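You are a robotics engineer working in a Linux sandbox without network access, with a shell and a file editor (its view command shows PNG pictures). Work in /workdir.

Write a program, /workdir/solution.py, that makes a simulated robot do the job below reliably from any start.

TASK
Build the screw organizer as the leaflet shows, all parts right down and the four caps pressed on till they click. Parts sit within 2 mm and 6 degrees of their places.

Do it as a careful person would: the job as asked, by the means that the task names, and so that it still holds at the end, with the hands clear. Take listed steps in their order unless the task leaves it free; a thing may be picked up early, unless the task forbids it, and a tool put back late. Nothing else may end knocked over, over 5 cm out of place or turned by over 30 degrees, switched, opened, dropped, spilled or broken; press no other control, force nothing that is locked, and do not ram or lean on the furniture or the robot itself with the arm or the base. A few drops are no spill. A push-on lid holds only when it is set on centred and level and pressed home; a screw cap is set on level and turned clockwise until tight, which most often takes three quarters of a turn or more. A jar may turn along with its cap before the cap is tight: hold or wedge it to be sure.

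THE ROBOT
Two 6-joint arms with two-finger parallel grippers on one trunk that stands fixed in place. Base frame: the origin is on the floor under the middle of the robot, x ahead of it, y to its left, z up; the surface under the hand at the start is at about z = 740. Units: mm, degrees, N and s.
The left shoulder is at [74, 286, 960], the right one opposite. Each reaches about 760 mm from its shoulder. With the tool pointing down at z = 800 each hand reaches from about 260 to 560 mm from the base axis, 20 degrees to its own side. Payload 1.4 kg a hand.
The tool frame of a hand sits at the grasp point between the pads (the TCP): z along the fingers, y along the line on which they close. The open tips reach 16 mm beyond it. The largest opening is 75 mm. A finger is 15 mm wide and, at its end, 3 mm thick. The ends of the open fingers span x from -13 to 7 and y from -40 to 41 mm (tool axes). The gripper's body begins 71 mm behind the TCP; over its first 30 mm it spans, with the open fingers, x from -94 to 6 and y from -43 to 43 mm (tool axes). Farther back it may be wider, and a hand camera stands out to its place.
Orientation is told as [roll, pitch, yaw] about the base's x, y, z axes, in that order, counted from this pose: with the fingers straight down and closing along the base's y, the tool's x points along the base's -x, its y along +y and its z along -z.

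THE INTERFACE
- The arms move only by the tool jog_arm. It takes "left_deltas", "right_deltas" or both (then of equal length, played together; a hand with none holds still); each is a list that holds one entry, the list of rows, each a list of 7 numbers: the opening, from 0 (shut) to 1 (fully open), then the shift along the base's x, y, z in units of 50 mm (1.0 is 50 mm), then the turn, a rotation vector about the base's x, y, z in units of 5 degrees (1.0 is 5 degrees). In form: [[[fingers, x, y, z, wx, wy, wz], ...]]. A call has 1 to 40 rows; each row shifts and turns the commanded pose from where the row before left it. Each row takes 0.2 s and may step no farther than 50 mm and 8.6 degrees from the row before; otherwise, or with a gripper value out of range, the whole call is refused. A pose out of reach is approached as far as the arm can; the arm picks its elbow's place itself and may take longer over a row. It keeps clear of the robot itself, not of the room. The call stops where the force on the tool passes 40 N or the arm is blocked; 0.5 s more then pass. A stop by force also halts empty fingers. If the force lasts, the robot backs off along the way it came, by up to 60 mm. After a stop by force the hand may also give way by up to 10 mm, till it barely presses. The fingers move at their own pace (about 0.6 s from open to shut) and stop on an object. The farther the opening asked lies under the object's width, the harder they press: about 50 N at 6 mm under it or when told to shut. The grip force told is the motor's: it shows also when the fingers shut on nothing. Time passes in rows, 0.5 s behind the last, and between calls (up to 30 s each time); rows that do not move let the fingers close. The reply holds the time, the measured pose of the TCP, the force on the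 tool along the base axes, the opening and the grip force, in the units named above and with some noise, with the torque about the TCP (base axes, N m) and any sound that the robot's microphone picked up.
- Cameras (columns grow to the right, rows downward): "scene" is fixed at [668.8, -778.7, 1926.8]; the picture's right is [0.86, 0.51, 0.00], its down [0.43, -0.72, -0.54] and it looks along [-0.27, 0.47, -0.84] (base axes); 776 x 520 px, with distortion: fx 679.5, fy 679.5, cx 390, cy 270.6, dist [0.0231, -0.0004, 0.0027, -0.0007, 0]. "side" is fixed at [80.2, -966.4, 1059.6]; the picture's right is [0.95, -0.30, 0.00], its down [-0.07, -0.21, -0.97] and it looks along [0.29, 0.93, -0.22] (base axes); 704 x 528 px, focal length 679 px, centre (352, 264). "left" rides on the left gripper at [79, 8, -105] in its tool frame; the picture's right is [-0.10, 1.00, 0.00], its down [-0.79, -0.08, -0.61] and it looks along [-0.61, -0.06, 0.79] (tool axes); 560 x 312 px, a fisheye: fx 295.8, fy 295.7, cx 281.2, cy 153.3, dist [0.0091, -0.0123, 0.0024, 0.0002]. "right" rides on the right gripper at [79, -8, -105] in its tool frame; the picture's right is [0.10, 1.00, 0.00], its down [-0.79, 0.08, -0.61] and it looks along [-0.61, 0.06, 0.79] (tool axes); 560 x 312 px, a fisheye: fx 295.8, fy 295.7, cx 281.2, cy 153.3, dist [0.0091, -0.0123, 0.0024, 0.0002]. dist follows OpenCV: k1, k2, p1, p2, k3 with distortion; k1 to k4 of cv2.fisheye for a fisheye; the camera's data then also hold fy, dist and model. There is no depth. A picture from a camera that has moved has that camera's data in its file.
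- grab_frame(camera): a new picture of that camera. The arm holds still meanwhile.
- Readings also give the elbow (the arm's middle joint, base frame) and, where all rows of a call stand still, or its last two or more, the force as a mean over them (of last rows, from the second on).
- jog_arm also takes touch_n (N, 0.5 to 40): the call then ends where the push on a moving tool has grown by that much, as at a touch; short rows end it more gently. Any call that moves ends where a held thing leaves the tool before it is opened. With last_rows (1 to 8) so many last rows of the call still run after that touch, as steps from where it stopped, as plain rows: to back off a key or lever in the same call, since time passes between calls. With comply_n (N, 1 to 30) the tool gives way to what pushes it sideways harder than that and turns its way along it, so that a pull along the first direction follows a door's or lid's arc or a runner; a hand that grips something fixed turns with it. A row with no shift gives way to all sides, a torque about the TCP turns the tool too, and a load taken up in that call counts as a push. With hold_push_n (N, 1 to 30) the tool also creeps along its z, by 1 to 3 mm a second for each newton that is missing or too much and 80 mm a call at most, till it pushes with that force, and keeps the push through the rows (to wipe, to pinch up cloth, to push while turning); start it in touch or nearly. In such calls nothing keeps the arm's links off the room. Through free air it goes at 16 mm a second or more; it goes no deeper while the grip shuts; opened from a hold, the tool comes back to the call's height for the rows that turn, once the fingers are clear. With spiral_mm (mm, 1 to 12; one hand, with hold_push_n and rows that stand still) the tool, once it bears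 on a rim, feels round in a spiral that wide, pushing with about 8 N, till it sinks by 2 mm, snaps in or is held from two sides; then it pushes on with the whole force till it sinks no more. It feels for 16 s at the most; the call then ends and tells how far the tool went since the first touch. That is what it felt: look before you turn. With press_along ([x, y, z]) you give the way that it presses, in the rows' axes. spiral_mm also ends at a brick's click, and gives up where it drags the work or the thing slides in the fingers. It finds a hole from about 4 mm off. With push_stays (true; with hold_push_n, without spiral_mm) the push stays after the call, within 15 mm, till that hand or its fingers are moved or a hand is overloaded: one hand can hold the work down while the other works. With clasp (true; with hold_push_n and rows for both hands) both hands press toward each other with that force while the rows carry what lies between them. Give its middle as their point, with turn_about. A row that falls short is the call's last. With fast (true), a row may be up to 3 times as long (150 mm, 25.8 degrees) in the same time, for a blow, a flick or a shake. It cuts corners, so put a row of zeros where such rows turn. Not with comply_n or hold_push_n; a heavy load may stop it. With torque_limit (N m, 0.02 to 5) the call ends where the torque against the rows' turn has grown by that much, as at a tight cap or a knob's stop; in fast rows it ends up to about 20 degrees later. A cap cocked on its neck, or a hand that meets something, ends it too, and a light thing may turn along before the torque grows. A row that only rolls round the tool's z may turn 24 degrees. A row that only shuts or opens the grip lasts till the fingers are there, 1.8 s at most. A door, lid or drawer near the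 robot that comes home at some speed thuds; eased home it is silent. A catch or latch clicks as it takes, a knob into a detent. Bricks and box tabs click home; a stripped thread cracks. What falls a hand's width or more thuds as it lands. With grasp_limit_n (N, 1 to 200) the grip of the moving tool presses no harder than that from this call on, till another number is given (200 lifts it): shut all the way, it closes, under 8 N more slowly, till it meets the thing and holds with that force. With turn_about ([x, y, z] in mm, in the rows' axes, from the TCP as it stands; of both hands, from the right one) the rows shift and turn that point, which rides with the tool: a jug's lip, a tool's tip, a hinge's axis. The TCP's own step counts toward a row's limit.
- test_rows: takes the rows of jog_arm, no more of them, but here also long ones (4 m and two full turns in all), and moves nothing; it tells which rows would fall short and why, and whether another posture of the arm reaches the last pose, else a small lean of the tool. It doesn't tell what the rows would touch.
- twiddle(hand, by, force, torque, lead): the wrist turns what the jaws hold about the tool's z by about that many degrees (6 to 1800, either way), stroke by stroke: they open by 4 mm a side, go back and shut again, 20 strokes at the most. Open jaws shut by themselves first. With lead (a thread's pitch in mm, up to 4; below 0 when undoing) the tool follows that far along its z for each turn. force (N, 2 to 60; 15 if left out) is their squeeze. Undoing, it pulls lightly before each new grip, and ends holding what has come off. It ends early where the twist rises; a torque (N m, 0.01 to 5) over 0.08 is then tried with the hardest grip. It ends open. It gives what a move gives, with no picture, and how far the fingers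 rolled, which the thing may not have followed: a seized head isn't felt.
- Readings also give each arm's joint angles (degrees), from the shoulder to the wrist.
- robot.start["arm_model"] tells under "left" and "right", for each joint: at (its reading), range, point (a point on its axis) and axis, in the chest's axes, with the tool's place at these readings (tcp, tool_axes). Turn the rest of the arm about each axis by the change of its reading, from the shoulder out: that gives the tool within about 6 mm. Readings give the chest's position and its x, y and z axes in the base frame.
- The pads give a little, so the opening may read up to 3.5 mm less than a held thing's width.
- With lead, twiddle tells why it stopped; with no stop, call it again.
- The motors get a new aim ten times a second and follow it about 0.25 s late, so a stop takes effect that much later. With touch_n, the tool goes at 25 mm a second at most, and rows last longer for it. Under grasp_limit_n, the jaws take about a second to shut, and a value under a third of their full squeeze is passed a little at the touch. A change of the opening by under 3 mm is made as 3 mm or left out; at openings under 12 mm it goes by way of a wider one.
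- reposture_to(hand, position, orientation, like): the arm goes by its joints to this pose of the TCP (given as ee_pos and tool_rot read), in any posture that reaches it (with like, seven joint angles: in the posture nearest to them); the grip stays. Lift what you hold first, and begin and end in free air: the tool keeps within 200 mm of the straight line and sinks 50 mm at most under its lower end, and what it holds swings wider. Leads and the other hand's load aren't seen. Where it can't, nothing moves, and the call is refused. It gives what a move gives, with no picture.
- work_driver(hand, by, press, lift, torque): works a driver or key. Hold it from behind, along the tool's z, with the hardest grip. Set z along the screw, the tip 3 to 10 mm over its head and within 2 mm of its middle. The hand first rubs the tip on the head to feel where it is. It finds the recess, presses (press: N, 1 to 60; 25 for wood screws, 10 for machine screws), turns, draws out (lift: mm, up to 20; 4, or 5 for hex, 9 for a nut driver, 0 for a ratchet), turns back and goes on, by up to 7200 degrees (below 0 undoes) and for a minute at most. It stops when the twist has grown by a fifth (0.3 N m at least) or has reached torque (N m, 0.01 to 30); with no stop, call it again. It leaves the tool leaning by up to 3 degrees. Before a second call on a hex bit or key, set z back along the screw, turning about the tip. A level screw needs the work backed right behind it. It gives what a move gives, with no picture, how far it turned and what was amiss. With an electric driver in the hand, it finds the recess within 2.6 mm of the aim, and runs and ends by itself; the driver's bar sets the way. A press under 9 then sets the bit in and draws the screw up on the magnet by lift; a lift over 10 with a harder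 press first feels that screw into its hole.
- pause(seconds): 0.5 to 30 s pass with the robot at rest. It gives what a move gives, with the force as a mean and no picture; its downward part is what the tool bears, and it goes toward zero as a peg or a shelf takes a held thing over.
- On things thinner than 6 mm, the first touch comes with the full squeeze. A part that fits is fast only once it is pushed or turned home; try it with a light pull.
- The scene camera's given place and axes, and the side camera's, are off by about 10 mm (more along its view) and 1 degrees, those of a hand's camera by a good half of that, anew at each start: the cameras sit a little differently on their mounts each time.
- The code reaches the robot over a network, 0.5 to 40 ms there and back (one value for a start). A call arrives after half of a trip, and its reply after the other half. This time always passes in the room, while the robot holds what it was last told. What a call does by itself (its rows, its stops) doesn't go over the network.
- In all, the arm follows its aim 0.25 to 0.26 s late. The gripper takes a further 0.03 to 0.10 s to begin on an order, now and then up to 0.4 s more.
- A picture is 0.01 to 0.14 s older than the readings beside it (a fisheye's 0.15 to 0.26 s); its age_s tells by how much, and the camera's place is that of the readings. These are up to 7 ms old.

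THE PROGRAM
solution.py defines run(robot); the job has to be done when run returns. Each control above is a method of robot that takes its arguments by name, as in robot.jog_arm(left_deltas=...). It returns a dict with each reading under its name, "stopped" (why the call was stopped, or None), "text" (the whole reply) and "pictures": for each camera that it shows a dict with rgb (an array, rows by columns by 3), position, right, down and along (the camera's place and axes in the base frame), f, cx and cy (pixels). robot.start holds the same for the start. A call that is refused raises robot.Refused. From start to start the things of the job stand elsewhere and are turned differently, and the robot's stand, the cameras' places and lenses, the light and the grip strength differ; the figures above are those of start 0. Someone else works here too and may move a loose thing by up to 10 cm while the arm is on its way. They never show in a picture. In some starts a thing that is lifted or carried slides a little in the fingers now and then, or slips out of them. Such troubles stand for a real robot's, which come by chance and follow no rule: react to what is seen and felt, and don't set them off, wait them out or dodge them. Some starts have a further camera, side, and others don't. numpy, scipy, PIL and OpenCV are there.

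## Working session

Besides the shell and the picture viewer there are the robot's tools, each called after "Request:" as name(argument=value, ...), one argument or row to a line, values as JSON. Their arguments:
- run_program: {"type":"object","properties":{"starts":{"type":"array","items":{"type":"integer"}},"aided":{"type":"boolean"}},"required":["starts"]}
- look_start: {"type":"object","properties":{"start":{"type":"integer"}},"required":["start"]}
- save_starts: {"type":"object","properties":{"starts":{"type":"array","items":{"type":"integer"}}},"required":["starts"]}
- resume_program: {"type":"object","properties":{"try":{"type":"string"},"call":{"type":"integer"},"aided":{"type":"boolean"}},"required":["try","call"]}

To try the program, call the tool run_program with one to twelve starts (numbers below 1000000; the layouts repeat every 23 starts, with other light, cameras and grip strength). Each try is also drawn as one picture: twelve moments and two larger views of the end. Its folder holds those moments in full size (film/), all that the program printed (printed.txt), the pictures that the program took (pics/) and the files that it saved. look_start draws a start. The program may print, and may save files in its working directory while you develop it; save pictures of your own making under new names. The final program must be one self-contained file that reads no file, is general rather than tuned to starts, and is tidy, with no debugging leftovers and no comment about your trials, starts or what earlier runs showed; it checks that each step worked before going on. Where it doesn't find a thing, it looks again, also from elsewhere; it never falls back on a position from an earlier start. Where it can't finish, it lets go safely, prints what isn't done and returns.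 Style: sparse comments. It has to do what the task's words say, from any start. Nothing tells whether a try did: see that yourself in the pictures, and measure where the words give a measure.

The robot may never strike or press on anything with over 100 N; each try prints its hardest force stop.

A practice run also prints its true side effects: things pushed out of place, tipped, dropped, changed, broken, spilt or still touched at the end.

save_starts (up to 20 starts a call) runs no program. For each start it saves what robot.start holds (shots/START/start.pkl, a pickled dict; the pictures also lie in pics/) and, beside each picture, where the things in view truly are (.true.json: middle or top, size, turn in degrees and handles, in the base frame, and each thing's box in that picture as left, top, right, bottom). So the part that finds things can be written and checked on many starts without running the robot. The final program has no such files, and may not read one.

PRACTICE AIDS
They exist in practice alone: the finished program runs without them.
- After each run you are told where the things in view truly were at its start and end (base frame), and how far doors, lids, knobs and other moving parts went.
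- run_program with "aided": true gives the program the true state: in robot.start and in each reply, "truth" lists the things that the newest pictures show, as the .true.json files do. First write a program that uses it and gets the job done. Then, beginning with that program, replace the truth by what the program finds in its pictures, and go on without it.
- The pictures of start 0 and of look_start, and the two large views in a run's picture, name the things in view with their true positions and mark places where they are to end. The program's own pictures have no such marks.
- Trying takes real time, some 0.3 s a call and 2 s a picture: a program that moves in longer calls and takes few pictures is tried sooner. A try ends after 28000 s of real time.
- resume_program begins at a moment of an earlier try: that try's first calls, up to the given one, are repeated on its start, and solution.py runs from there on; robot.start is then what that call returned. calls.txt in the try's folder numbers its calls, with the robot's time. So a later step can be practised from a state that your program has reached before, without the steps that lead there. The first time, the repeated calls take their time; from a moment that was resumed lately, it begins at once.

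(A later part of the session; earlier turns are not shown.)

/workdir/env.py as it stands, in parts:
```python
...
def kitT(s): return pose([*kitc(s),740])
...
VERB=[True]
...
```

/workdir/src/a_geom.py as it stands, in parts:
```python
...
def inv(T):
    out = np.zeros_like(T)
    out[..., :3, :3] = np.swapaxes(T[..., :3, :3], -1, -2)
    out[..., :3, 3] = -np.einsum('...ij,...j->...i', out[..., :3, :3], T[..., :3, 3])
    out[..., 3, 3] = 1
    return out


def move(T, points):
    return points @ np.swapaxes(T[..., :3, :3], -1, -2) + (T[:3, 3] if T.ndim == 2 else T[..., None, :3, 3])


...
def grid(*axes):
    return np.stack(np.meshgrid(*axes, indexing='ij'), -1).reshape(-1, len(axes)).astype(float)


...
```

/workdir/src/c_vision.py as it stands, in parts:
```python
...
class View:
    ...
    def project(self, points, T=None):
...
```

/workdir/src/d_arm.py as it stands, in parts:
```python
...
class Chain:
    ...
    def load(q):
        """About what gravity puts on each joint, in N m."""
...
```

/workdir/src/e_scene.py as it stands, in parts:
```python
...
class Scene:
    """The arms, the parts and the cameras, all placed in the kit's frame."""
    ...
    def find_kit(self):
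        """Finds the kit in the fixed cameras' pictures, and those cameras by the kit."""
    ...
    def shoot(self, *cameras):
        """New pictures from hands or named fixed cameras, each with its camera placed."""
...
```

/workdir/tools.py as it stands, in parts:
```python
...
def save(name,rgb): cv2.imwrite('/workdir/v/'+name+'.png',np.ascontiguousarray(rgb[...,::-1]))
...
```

```bash
cd /workdir; cat src/c_vision.py
```

```text
# ---------------------------------------------------------------- pictures

ALBEDO = np.array([[180, 176, 170], [84, 96, 86], [200, 176, 128], [165, 95, 58], [128, 86, 66], [25, 25, 26],
                   [130, 125, 120]], float)
# Log red over green, log green over blue and log green of each material, against those of lit pine.
LIT = np.array([[-.07, -.18, .05], [-.16, -.13, -.55], [0, 0, .1], [.29, .16, -.3], [.2, .01, -.6], [-.11, -.24, -1.1]])
SHADED = np.array([[-.04, -.12, -.8], [-.15, -.1, -1.4], [.08, .2, -1], [.42, .42, -1.4], [.3, .18, -1.7], [-.08, -.2, -3]])
TINT_SD = np.array([0.04, 0.06, 0.2])
GAMMA, EDGE_SHRINK = 1.6, 0.2


def sample(image, pixels):
    pixels = np.asarray(pixels, np.float32)
    flat = pixels.reshape(-1, 2)
    flat = np.vstack([flat, np.zeros((256 - len(flat) % 256, 2), np.float32)]).reshape(-1, 256, 2)
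    out = cv2.remap(image, flat, None, cv2.INTER_LINEAR, borderMode=cv2.BORDER_REPLICATE)
    return out.reshape((-1,) + image.shape[2:])[:pixels.size // 2].reshape(pixels.shape[:-1] + image.shape[2:])


class View:
    """A picture with its lens. T is the camera's pose; robot holds the arms' bodies in the camera's frame."""

    def __init__(self, picture):
        rgb = np.float32(picture['rgb'][..., :3])
        self.size = np.array(rgb.shape[1::-1])
        self.f = np.array([picture['f'], picture.get('fy', picture['f'])], float)
        self.c = np.array([picture['cx'], picture['cy']], float)
        self.fisheye = picture.get('model') == 'fisheye'
        self.k = np.r_[np.asarray(picture.get('dist', []), float), np.zeros(5)][:5]
        self.T = self.told = frame(picture['down'], picture['along'], picture['position'])
        self.robot, self.placed, self.cov = [], True, spread(0.5, 0.03)
        grey = rgb[::4, ::4].mean(2)
        self.smooth = cv2.GaussianBlur(rgb, (0, 0), 0.6) * np.float32(120 / np.percentile(grey, 68))
        self.cast = np.array([0.13, 0.25, 5.0])

    def _bend(self, xy):
        r2 = (xy ** 2).sum(-1, keepdims=True)
        k = self.k
        if self.fisheye:
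            return xy * (1 + r2 * (k[0] + r2 * (k[1] + r2 * (k[2] + r2 * k[3]))))
        r2 = np.minimum(r2, 2.0)
        return xy * (1 + r2 * (k[0] + r2 * (k[1] + r2 * k[4])) + 2 * (xy @ k[[3, 2]])[..., None]) + r2 * k[[3, 2]]

    def project(self, points, T=None):
        p = move(inv(self.T if T is None else T), points)
        if self.fisheye:
            r = norm(p[..., :2], keepdims=True) + 1e-9
            xy = p[..., :2] / r * np.minimum(np.arctan2(r, p[..., 2:]), 1.5)
        else:
            xy = p[..., :2] / np.maximum(p[..., 2:], 1e-3)
        return self._bend(xy) * self.f + self.c

    def rays(self, pixels):
        goal = (pixels - self.c) / self.f
        xy = goal.copy()
        for _ in range(4):
            xy += goal - self._bend(xy)
        if self.fisheye:
            r = norm(xy, keepdims=True) + 1e-9
            d = np.concatenate([xy / r * np.sin(r), np.cos(r)], -1)
        else:
            d = unit(np.concatenate([xy, np.ones_like(xy[..., :1])], -1))
        return d @ self.T[:3, :3].T

    def shows(self, pixels, margin=2):
        return ((pixels >= margin) & (pixels <= self.size - 1 - margin)).all(-1)

    @property
    def eye(self):
        return self.T[:3, 3]

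    @property
    def blockers(self):
        return [Body(b.solid, self.T @ b.T) for b in self.robot]

    @blockers.setter
    def blockers(self, bodies):
        self.robot = [Body(b.solid, inv(self.T) @ b.T) for b in bodies]

    def doubt(self, cov):
        """How many pixels the picture may be off for a covariance of the camera's pose."""
        points = self.eye + 300 * self.rays(self.size * grid((0.2, 0.8), (0.2, 0.6)))
        moved = self.project(points, nudge(self.T, np.linalg.cholesky(cov).T)) - self.project(points)
        return np.sqrt((moved ** 2).sum(0).mean())

    def hits(self, bodies, pixels):
        return Hits(list(bodies) + self.blockers, self.eye, self.rays(pixels))

    def tint(self, pixels):
        r, g, b = np.moveaxis(np.log(sample(self.smooth, pixels) + 4), -1, 0)
        return np.stack([r - g, g - b, g], -1) - self.cast

    def tune(self, bodies):
        """Takes the colour cast and exposure from the upward faces of what is known to be in view."""
        pixels = grid(*[np.arange(4, n, 10) for n in self.size])
        hits = self.hits(bodies, pixels)
        ok = (hits.material <= PINE) & (hits.normal[:, 2] > 0.9) & ~hits.recess
        if ok.sum() > 15:
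            self.cast = self.cast + np.median(self.tint(pixels[ok]) - LIT[hits.material[ok]], 0) + [0, 0, 0.1]

    def odds(self, pixels):
        """How well the colour at each pixel fits each material."""
        tint = np.float32(self.tint(pixels) / TINT_SD)
        fits = np.full(tint.shape[:-1] + (UNKNOWN + 1,), 0.005, np.float32)
        for m, (lit, way) in enumerate(zip(np.float32(LIT / TINT_SD), np.float32((SHADED - LIT) / TINT_SD))):
            off = tint - lit
            off -= np.clip(off @ way / (way @ way), 0, 1)[..., None] * way
            fits[..., m] = (1 + (off * off).sum(-1) / 6) ** -4
        return fits / fits.sum(-1, keepdims=True)


# ---------------------------------------------------------------- fitting models to picture edges

class Outline:
    """The visible edges of some bodies in one view, each point with the picture's edges found across it.

    share is a point's weight: those on one edge have a part of their error in common.
    """

    def __init__(self, view, bodies, others, pivot, reach, spacing):
        rows = []
        for k, body in enumerate(bodies):
            near = max(norm(move(body.T, body.solid.centre) - view.eye) - body.solid.radius, 60)
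            p, w, r, s, e = (a[body.solid.edges[2] < view.f[0] / near / spacing * 1.3] for a in body.solid.edges)
            rows.append((move(body.T, p), w @ body.T[:3, :3].T, r, s, e + 1000 * k, np.full(len(p), k)))
        P, ways, ranks, soft, edge, owner = map(np.concatenate, zip(*rows))
        u = view.project(P)
        along = view.project(P + ways * 0.1) - u
        keep = view.shows(u, 4) & (ranks < norm(along) * 10 / spacing)
        P, u, along, owner, soft, edge = (a[keep] for a in (P, u, unit(along), owner, soft, edge))
        n = along[:, ::-1] * [1, -1]
        beside = np.vstack([u - 0.4 * n, u + 0.4 * n])
        hits = view.hits(list(bodies) + list(others), beside)
        off_face = ((view.eye + view.rays(beside) * hits.depth[:, None] - np.vstack([P, P])) * hits.normal).sum(1)
        up = hits.normal[:, 2]
        light = (0.68 + np.where(up > 0, 0.32, 0.25) * up) * np.where(hits.recess, 0.62, 1)
        colour, material, depth, body, normal = (a.reshape((2, len(P)) + a.shape[1:]) for a in (
            ALBEDO[hits.material] * light[:, None], hits.material, hits.depth, hits.body, hits.normal))
        distance = norm(P - view.eye)
        slack = 0.5 + 5 * distance / view.f[0]
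        own = ((abs(depth - distance) < slack) | (abs(off_face).reshape(2, -1) < 0.05)) & (body == owner)
        black = bodies[0].solid.adds[0].material == BLACK
        keep = own.any(0) & (own | (depth > distance - slack)).all(0) & ((material == BLACK).sum(0) == black)
        alike = (material[0] == material[1]) & (soft | ((normal[0] * normal[1]).sum(1) > 0.7) & (norm(colour[1] - colour[0]) < 20))
        keep &= ~(own.all(0) & alike)
        self.points, self.pixels, self.normals = P[keep], u[keep], n[keep]
        self.material, self.contrast = material[:, keep], (colour[1] - colour[0])[keep]
        self.border = self.material[0] != self.material[1]
        self.sure = black | self.border & (self.material != UNKNOWN).all(0)
        self.worth = np.where(self.sure, 1, 0.5 * self.border)
        self.share = np.where(self.border, 1, 0.5) / (1 + 0.3 * np.bincount(edge[keep])[edge[keep]])
        self.slope = np.stack([((view.project(self.points + 0.1 * a) - self.pixels) * self.normals).sum(1) * 10
                               for a in (X, Y, Z)], 1)
        self.J = self.about(pivot)
        self._search(view, reach)
        self.offset += EDGE_SHRINK * (own[0, keep].astype(int) - own[1, keep])[:, None] * (not black)

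    def about(self, pivot):
        """Pixels across the edge for a shift of the bodies and a turn about the pivot."""
        return np.hstack([self.slope, np.cross(self.points - pivot, self.slope)])

    def _search(self, view, reach):
        s = np.arange(-reach - 2, reach + 2.01, 0.5)
        u, n = self.pixels[:, None], self.normals[:, None]
        line = u + s[:, None] * n
        profile = sum(sample(view.smooth, line + k * n[..., ::-1] * [1, -1]) for k in (-1.2, 0, 1.2)) / 3
        if reach <= 5:
            level = profile.mean(1, keepdims=True) + 1
            profile = level * (profile / level) ** GAMMA / GAMMA
        step, grey = profile[:, 3:] - profile[:, :-3], unit(profile[:, 3:] + profile[:, :-3])
        s = (s[3:] + s[:-3]) / 2
        light = (step * grey).sum(-1, keepdims=True) * grey
        step = light + (step - light) * np.float32(np.where(self.border, 3, 1))[:, None, None]
        against = np.einsum('nsc,nc->ns', step - 0.4 * self.border[:, None, None] * light, self.contrast) < 0
        r = norm(step) * ~(against & (self.sure | ~self.border & (norm(self.contrast) > 25))[:, None])
        peak = (r[:, 1:-1] > r[:, :-2]) & (r[:, 1:-1] >= r[:, 2:]) & view.shows(line[:, 2:-3], 2)
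        strength = np.where(peak, r[:, 1:-1], 0)
        best = np.argsort(-strength, 1)[:, :2 + int(reach) // 5]
        rows = np.arange(len(r))[:, None]
        a, b, c = r[rows, best], r[rows, best + 1], r[rows, best + 2]
        self.offset = s[best + 1] + np.clip(0.25 * (a - c) / np.minimum(a - 2 * b + c, -1e-6), -0.5, 0.5)
        strength = strength[rows, best]
        self.weight = np.clip((strength - 4) / 12, 0, 1) * np.where(self.sure, 1, 0.6)[:, None]
        self.weight *= np.sqrt(np.maximum(strength, 0) / np.maximum(strength[:, :1], 1))
        for material, k in zip(self.material, (-2.2, 2.2)):
            odds = view.odds(u + (self.offset[..., None] + k) * n)[rows[:, 0], :, material]
            self.weight *= np.where(material[:, None] == UNKNOWN, 1, np.minimum(0.3 + 3 * odds, 1))

    def match(self, d, sigma):
        """For a model shift d: each point's nearest picture edge and how far it is trusted."""
        w = self.weight * np.exp(-0.5 * ((self.offset - (self.J @ d)[:, None]) / sigma) ** 2)
        total = w.sum(1)
        return (w * self.offset).sum(1) / (total + 1e-9), total / (total + 0.12)

    def support(self, ds, sigma):
        moved = np.float32(self.J @ ds.T)
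        best = np.zeros_like(moved)
        for o, w in zip(np.float32(self.offset.T), np.float32(self.weight.T)):
            np.maximum(best, w[:, None] * np.maximum(1 - ((moved - o[:, None]) / (2 * sigma)) ** 2, 0), out=best)
        return best.sum(0)


def settle(outlines, prior, cov, sigmas, d):
    """Robust least squares for one pose change; returns it with the information from the edges."""
    pull = np.linalg.inv(cov)
    for sigma in sigmas:
        H, g = np.zeros_like(cov), np.zeros_like(d)
        for o in outlines:
            target, w = o.match(d, sigma)
            w = w * o.share * 2.5 / sigma ** 2
            H += o.J.T @ (o.J * w[:, None])
            g += o.J.T @ (w * target)
        d = np.linalg.solve(H + pull, g + pull @ prior)
    return d, H


class Fit:
    """A pose refined from the prior (T, cov). outline(T, reach) gives the edges; each stage is a reach in pixels."""

    def __init__(self, prior, cov, outline, stages, tries=0, start=None):
        T = prior if start is None else start
        if tries:
            T = nudge(T, self._rough(outline(T, stages[0]), cov, stages[0], tries))
            stages = stages[1:]
        for reach in stages:
            outlines = outline(T, reach)
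            fine = max(reach / 10, 0.6)
            d, self.information = settle(outlines, gap(prior, T), cov,
                                         [*np.geomspace(max(reach / 2.5, 0.8), fine, 6), fine, fine], np.zeros(6))
            T = nudge(T, d)
        self.T = T
        self.cov = np.linalg.inv(self.information + np.linalg.inv(cov))
        found = np.concatenate([o.match(d, 0.8)[1] for o in outlines])
        worth = np.concatenate([o.worth for o in outlines])
        self.count, self.quality = worth.sum(), found @ worth / (worth.sum() + 5)
        self.score = (found - 0.2 - 0.25 * worth).sum()

    @staticmethod
    def _rough(outlines, cov, reach, tries):
        sigma = max(reach / 11, 1)
        ds = RANDOM.normal(size=(tries, 6)) @ np.linalg.cholesky(cov).T
        ds = ds[np.argsort(-sum(o.support(ds, sigma) for o in outlines))[:2 + tries // 200]]
        ds = np.array([settle(outlines, np.zeros(6), cov, sigma * np.geomspace(1.5, 0.5, 7), d)[0] for d in ds])
        return ds[np.argmax(sum(o.support(ds, sigma / 2) for o in outlines))]


def fit_camera(view, prior, cov, bodies, others, stages, tries=0, start=None):
    def outline(T, reach):
        view.T = T
        o = Outline(view, bodies, others, view.eye, reach, 3 + reach / 5)
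        o.J = -o.J
        return [o]

    fit = Fit(prior, cov, outline, stages, tries, start)
    view.T = fit.T
    return fit


def fit_bodies(build, T, cov, views, others, stages, tries=0):
    """Fits the pose T of whatever build(T) gives."""
    def outline(T, reach):
        return [Outline(view, build(T), others, T[:3, 3], reach, 2 + reach / 8) for view in views]

    return Fit(T, cov, outline, stages, tries)


def fit_part(solid, *args):
    return fit_bodies(lambda T: [Body(solid, T)], *args)


def lever(origin, point):
    """How a pose change told about an origin is told about another point."""
    L = np.eye(6)
    L[:3, 3:] = np.cross(np.eye(3), point - origin).T
    return L


class Bundle:
    """Fits some bodies together with the cameras that see them; the first body rides with the first camera.

    Each body comes with a pivot, the pose expected of it and the covariance of that about the pivot.
    """

    def __init__(self, bodies, pivots, expected, covs, views, others):
        self.bodies, self.pivots, self.expected, self.views, self.others = bodies, pivots, expected, views, others
        self.prior = block_diag(*covs, *[view.cov for view in views])
        self.count = len(bodies)

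    def change(self, k, point):
        """How the unknowns move the body k, told about a point."""
        J = np.zeros((6, len(self.prior) // 6, 6))
        J[:, k] = lever(self.pivots[k], point)
        if k == 0:
            J[:, self.count] = lever(self.views[0].eye, point)
        return J.reshape(6, -1)

    def outlines(self, reach):
        found = []
        for (k, body), (j, view) in itertools.product(enumerate(self.bodies), enumerate(self.views)):
            o = Outline(view, [body], [b for b in self.bodies if b is not body] + self.others, view.eye, reach, 2.2)
            J = o.J @ self.change(k, view.eye)
            J[:, 6 * (self.count + j):][:, :6] -= o.J
            o.J = J
            found.append(o)
        return found

    def foresee(self):
        """The covariance that pictures from these views would leave."""
        H = sum(o.J.T @ (o.J * (5 * o.share * np.where(o.sure, 1, np.minimum(norm(o.contrast) / 100, 0.4)))[:, None])
                for o in self.outlines(1))
        return np.linalg.inv(H + np.linalg.inv(self.prior))

    def fit(self):
        """Moves bodies and cameras to their best poses; gives each body's share of edges found."""
        wanted = np.concatenate([np.linalg.solve(lever(pivot, body.T[:3, 3]), gap(T, body.T))
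                                 for body, pivot, T in zip(self.bodies, self.pivots, self.expected)] + [np.zeros(6)] * len(self.views))
        for reach in (4, 2.5):
            outlines = self.outlines(reach)
            d, _ = settle(outlines, wanted, self.prior, [*np.geomspace(reach / 2.5, 0.6, 5), 0.6], 0 * wanted)
            wanted = wanted - d
            for k, body in enumerate(self.bodies):
                body.T = nudge(body.T, self.change(k, body.T[:3, 3]) @ d)
            for view, step in zip(self.views, d.reshape(-1, 6)[self.count:]):
                view.T = nudge(view.T, step)
        found, worth = np.array([(o.match(d, 0.8)[1] @ o.worth, o.worth.sum()) for o in outlines]).reshape(self.count, -1, 2).sum(1).T
        return found / (worth + 5)


def stages_for(pixels):
    """Search reaches and the number of trial poses for a doubt of so many pixels."""
    reach = float(np.clip(3 * pixels + 2.5, 3, 45))
    return [reach] + [r for r in (12, 5, 2.5) if r < reach * 0.7 or r < 3], int(reach * 40) if reach > 7 else 0
```

```bash
cd /workdir; cat > t58.py <<'E'
from t38 import *
VERB[0]=False
class F2(Fake):
    def grab_frame(s,camera): return s.start
ims=[]
for s in map(int,sys.argv[1:]):
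    sc=Scene(F2(load(s))); sc.find_kit(); row=[]
    for name in ('scene','side'):
        if name not in sc.mounts: row.append(np.zeros((500,700,3),np.uint8)); continue
        v,=sc.shoot(name); k=3
        im=cv2.resize(np.clip(v.smooth*1.2,0,255).astype(np.uint8),None,fx=k,fy=k,interpolation=cv2.INTER_CUBIC)
        for x,c in ((172,(255,0,0)),(200,(0,255,0)),(230,(0,0,255))):
            for u in v.project(grid([x],np.arange(-400,401,10),[0])): cv2.circle(im,tuple(((u+.5)*k).astype(int)),1,c,-1)
        for y in (-200,0,200):
            for u in v.project(grid(np.arange(150,400,10),[y],[0])): cv2.circle(im,tuple(((u+.5)*k).astype(int)),1,(255,255,0),-1)
        c=(v.project(np.array([[220.,0,60]]))[0]*k).astype(int); x0,y0=np.clip(c-[525,375],0,np.array(im.shape[1::-1])-[1050,750])
        row.append(cv2.resize(im[y0:y0+750,x0:x0+1050],(700,500),interpolation=cv2.INTER_AREA))
    ims.append(np.hstack(row))
save('a',np.vstack(ims))
E
python t58.py 13 4 22
```

```text
(no output)
```

View /workdir/v/a.png

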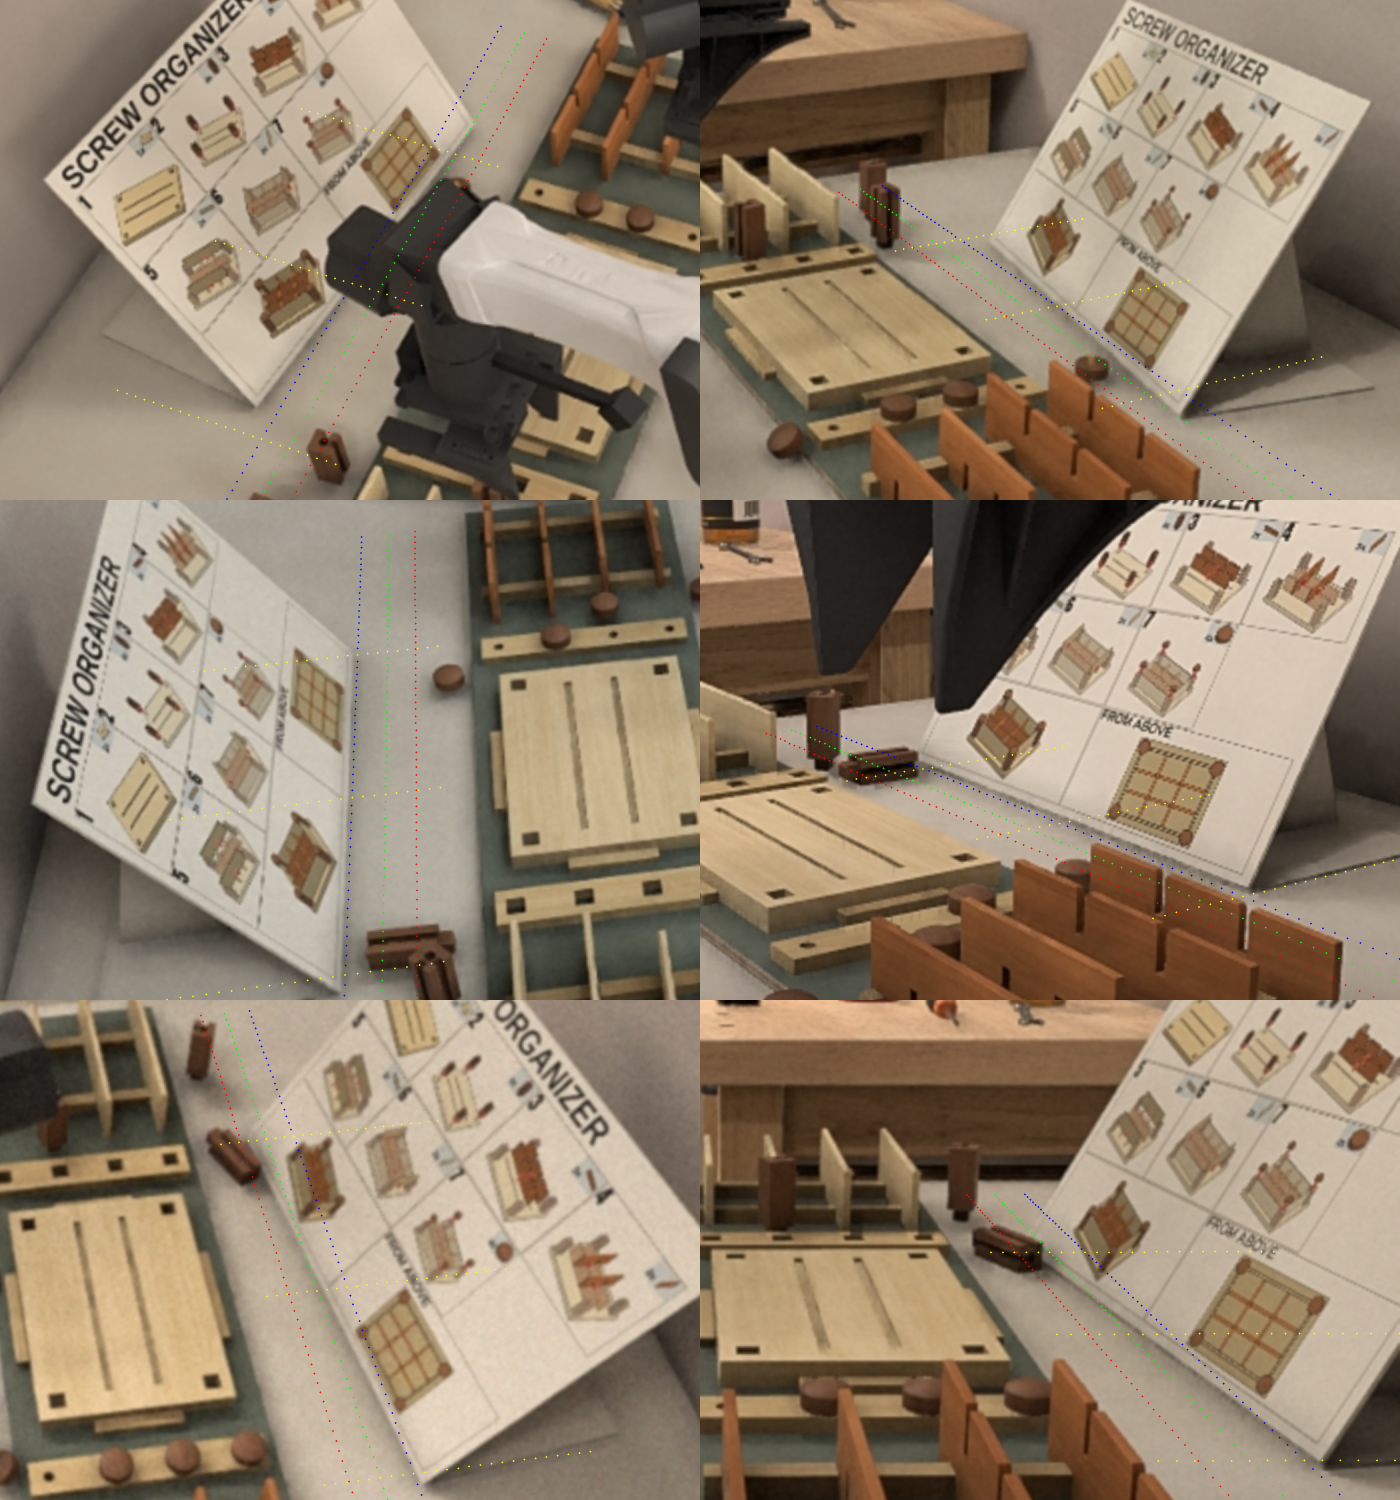

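```bash
cd /workdir; cat > t59.py <<'E'
from t38 import *
VERB[0]=False
class F2(Fake):
    def grab_frame(s,camera): return s.start
ims=[]
for s in map(int,sys.argv[1:]):
    sc=Scene(F2(load(s))); sc.find_kit(); row=[]; K=inv(kitT(s))
    for name in ('scene','side'):
        if name not in sc.mounts: row.append(np.zeros((500,700,3),np.uint8)); continue
        v,=sc.shoot(name); k=3
        im=cv2.resize(np.clip(255*(v.smooth*1.2/255)**.6,0,255).astype(np.uint8),None,fx=k,fy=k,interpolation=cv2.INTER_CUBIC)
        for x,c in ((130,(255,0,0)),(150,(0,255,0)),(170,(0,0,255))):
            for u in v.project(move(K,grid([x],np.arange(-460,461,20),[890]))): cv2.circle(im,tuple(((u+.5)*k).astype(int)),2,c,-1)
        c=(v.project(move(K,np.array([[150.,0,870]])))[0]*k).astype(int); x0,y0=np.clip(c-[700,500],0,np.array(im.shape[1::-1])-[1400,1000])
        row.append(cv2.resize(im[y0:y0+1000,x0:x0+1400],(700,500),interpolation=cv2.INTER_AREA))
        print(s,name,move(kitT(s),v.eye).round())
    ims.append(np.hstack(row))
save('a',np.vstack(ims))
E
python t59.py 17 4 22
```

```text
17 scene [ 717.  631. 1394.]
17 side [ 104.  775. 1259.]
4 scene [ 519.  972. 1723.]
4 side [  32. -843. 1074.]
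22 scene [ 406. -680. 1611.]
22 side [ 435. -981. 1055.]
```

View /workdir/v/a.png

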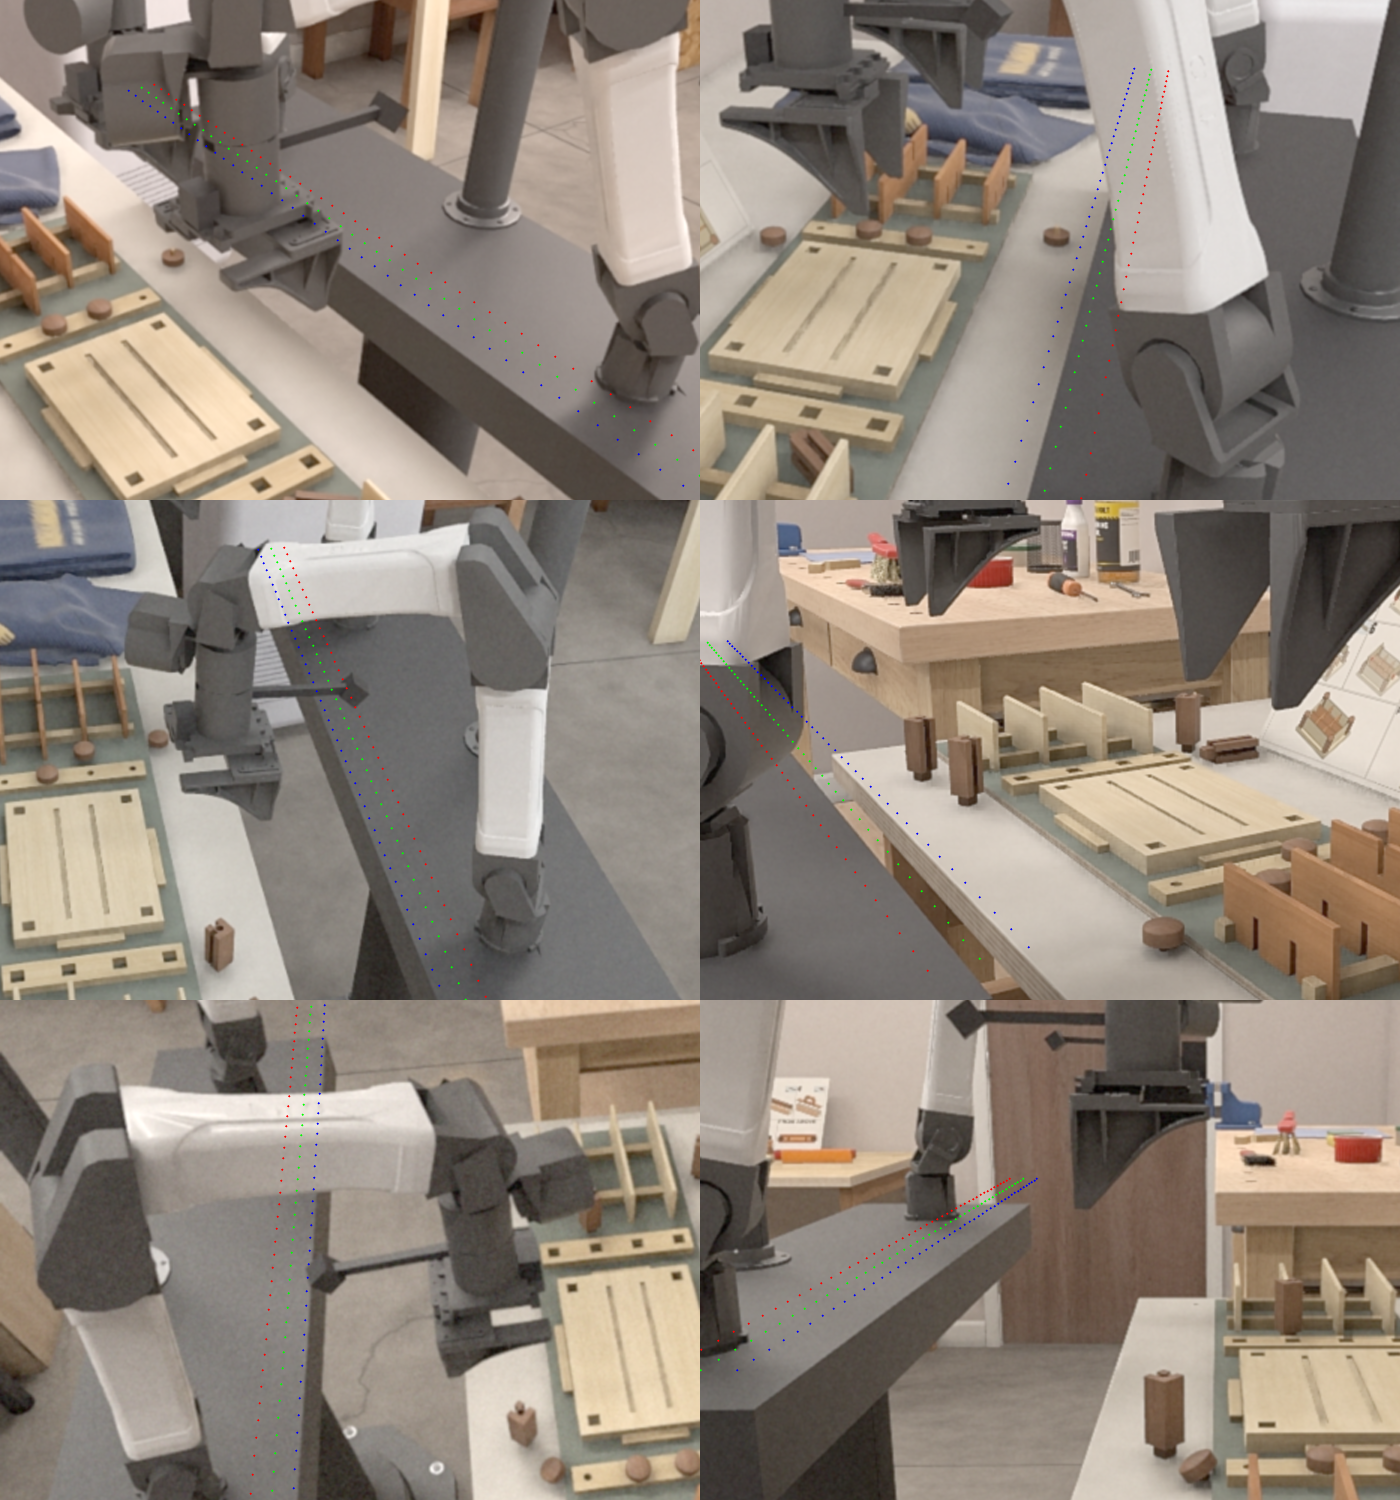

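```bash
cd /workdir; cat edit.py; grep -h "=== end" runs/014_start*/log.txt | head; grep -n "scene.kit\|self.kit\|_stand" src/*.py
```

```text
def sub(name,old,new,count=1):
    p='/workdir/src/'+name+'.py'; s=open(p).read()
    assert s.count(old)>=1,(name,old[:70],'missing'); assert count!=1 or s.count(old)==1,(name,old[:70],s.count(old))
    open(p,'w').write(s.replace(old,new))
def between(name,a,b,new):
    p='/workdir/src/'+name+'.py'; s=open(p).read()
    assert s.count(a)==1,(name,a,s.count(a)); i=s.index(a); j=s.index(b,i+len(a)) if b else len(s)
    open(p,'w').write(s[:i]+new+s[j:])
src/d_arm.py:74:        self.kit = pose([450, 0, TABLE_HEIGHT])
src/d_arm.py:88:    def _stand(self, x):
src/d_arm.py:90:        return inv(self.kit) @ nudge(root, x[..., 0, :]) @ inv(root)
src/d_arm.py:94:        stand = self._stand(x)
src/d_arm.py:105:        q = self.chain.solve(inv(self._stand(self.x)) @ T, least_bend)
src/d_arm.py:131:        self.kit = self.kit @ offset
src/e_scene.py:80:            self._put(view, inv(self.kit) @ view.told)
src/e_scene.py:88:                    self.arms[0].model.kit = self.arms[1].model.kit = self.kit @ offset
src/g_room.py:49:        key = np.round([b.T for b in bodies] + [self.scene.kit], 1).tobytes()
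src/g_room.py:51:            self.rooms = {**dict(list(self.rooms.items())[-2:]), key: Room(bodies, self.scene.kit, self.scene.slid)}
src/g_room.py:68:                        move(self.scene.kit, near)[..., 0].min(1) - 130], 0)
src/h_plan.py:175:        spots = move(inv(self.scene.kit), RANDOM.uniform((300, -130, 870), (500, 130, 1080), (n, 3)))
src/h_plan.py:189:            if (room.above(points, 18) > 20 and move(self.scene.kit, np.vstack([c[1] for c in clouds]))[:, 0].min() > 135
src/m_insert.py:21:        self.first = norm(move(self.scene.kit, keys) - arm.chain.root).argmin()grep: runs/014_start*/log.txt: No such file or directory
```

```bash
cd /workdir; ls runs/014_start57 | head -30; cat dev/log.py; grep -h "=== " runs/014_start57/*.txt | head -20; cat summ.py
```

```text
calls.txt
dev.txt
film
film.png
log.pkl
pics
printed.txt
solution.py
state106.pkl
state115.pkl
state125.pkl
state135.pkl
state144.pkl
state153.pkl
state162.pkl
state270.pkl
state29.pkl
state312.pkl
state315.pkl
state36.pkl
state45.pkl
state54.pkl
state63.pkl
state72.pkl
state81.pkl
state90.pkl
state99.pkl
import pickle, time as _time
class TimeUp(BaseException): pass
class Logged:
    deadline=1e99
    def __init__(self, robot):
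        self._r=robot; self.start=robot.start; self.Refused=robot.Refused; self.calls=[]; self.n=0
    def __getattr__(self, name):
        f=getattr(self._r,name)
        def call(**kw):
            if _time.time()>self.deadline: raise TimeUp
            try: r=f(**kw)
            except self.Refused as e:
                self.calls.append((name,kw,e)); raise
            self.calls.append((name,kw,r)); self.n+=1
            if 'time_s' in r: self.t=r['time_s']
            return r
        return call
    def dump(self):
        def slim(r):
            if isinstance(r,Exception): return RuntimeError(str(r))
            r=dict(r)
            if r.get('pictures'): r['pictures']={k:{**p,'rgb':cv2.imencode('.png',np.ascontiguousarray(p['rgb']))[1]} for k,p in r['pictures'].items()}
            return r
        pickle.dump((self.start,[(n,k,slim(r)) for n,k,r in self.calls]),open('log.pkl','wb'))
_LOG=open('dev.txt','a',buffering=1)
def note(*a):
    with np.printoptions(precision=2,suppress=True,linewidth=200): print(*a,file=_LOG)
=== step 0 call 29 t 93.5 real 194 cpu 38
=== step 0 call 36 t 113.1 real 231 cpu 44
=== step 0 call 45 t 135.8 real 278 cpu 51
=== step 0 call 54 t 157.8 real 321 cpu 58
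=== step 0 call 63 t 181.0 real 363 cpu 63
=== step 0 call 72 t 208.2 real 401 cpu 68
=== step 0 call 81 t 228.8 real 433 cpu 73
=== step 0 call 90 t 252.5 real 475 cpu 82
=== step 0 call 99 t 277.3 real 521 cpu 89
=== step 0 call 106 t 301.0 real 563 cpu 97
=== step 0 call 115 t 328.0 real 606 cpu 106
=== step 0 call 125 t 358.6 real 656 cpu 114
=== step 0 call 135 t 392.6 real 702 cpu 122
=== step 0 call 144 t 416.2 real 736 cpu 130
=== step 0 call 153 t 446.7 real 778 cpu 138
=== step 0 call 162 t 470.7 real 815 cpu 147
=== step 1 call 270 t 590.7 real 1161 cpu 155
=== step 1 call 312 t 646.6 real 1298 cpu 164
=== end 1 call 315 t 659.2 real 1320 cpu 167
import sys,re,glob
for d in sorted(glob.glob('runs/%s*'%sys.argv[1])):
    L=open(d+'/dev.txt').read().split('\n'); print('##',d)
    steps=[]; cur=None
    for l in L:
        if l.startswith('==='): cur=[l]; steps.append(cur)
        elif cur: cur.append(l)
    for st in steps:
        h=st[0].split(); txt='\n'.join(st)
        kind=re.findall(r'^holds (\D+)[-\d.]+ (.*)',txt,re.M)
        arms=''.join(a[0] for a in re.findall(r"'(left|right)'",kind[0][1])) if kind else ''
        dips=' '.join('%s:%s'%(r,s) for r,s in re.findall(r'DIP \D+(\d) \d felt \S+ seen (\S+)',txt))
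        pr=' '.join('%s>%s%s'%(f,s,'!' if c=='True' else '') for f,s,c in re.findall(r'PRESS (\d+) felt \S+ seen (\S+) \[.*\] (\w+)',txt))
        fin=' '.join(re.findall(r'FINAL \[(.*)\]',txt)); fin=' '.join('%.1f'%float(x) for x in fin.split())
        tr='; '.join(re.findall(r'TROUBLE (.*)',txt)+re.findall(r'^\S*(?:Error|Trouble).*',txt,re.M))
        short=len(sys.argv)>2 and not tr and dips.count(':')<5 and h[1]!='end'
        if not short: print(h[2],'c'+h[4],'t%.0f'%float(h[6]),'r'+h[8],(kind[0][0].strip() if kind else ''),arms,'T%d'%txt.count('  trim'),'D',dips,'P',pr,'F',fin,tr[:150])
```

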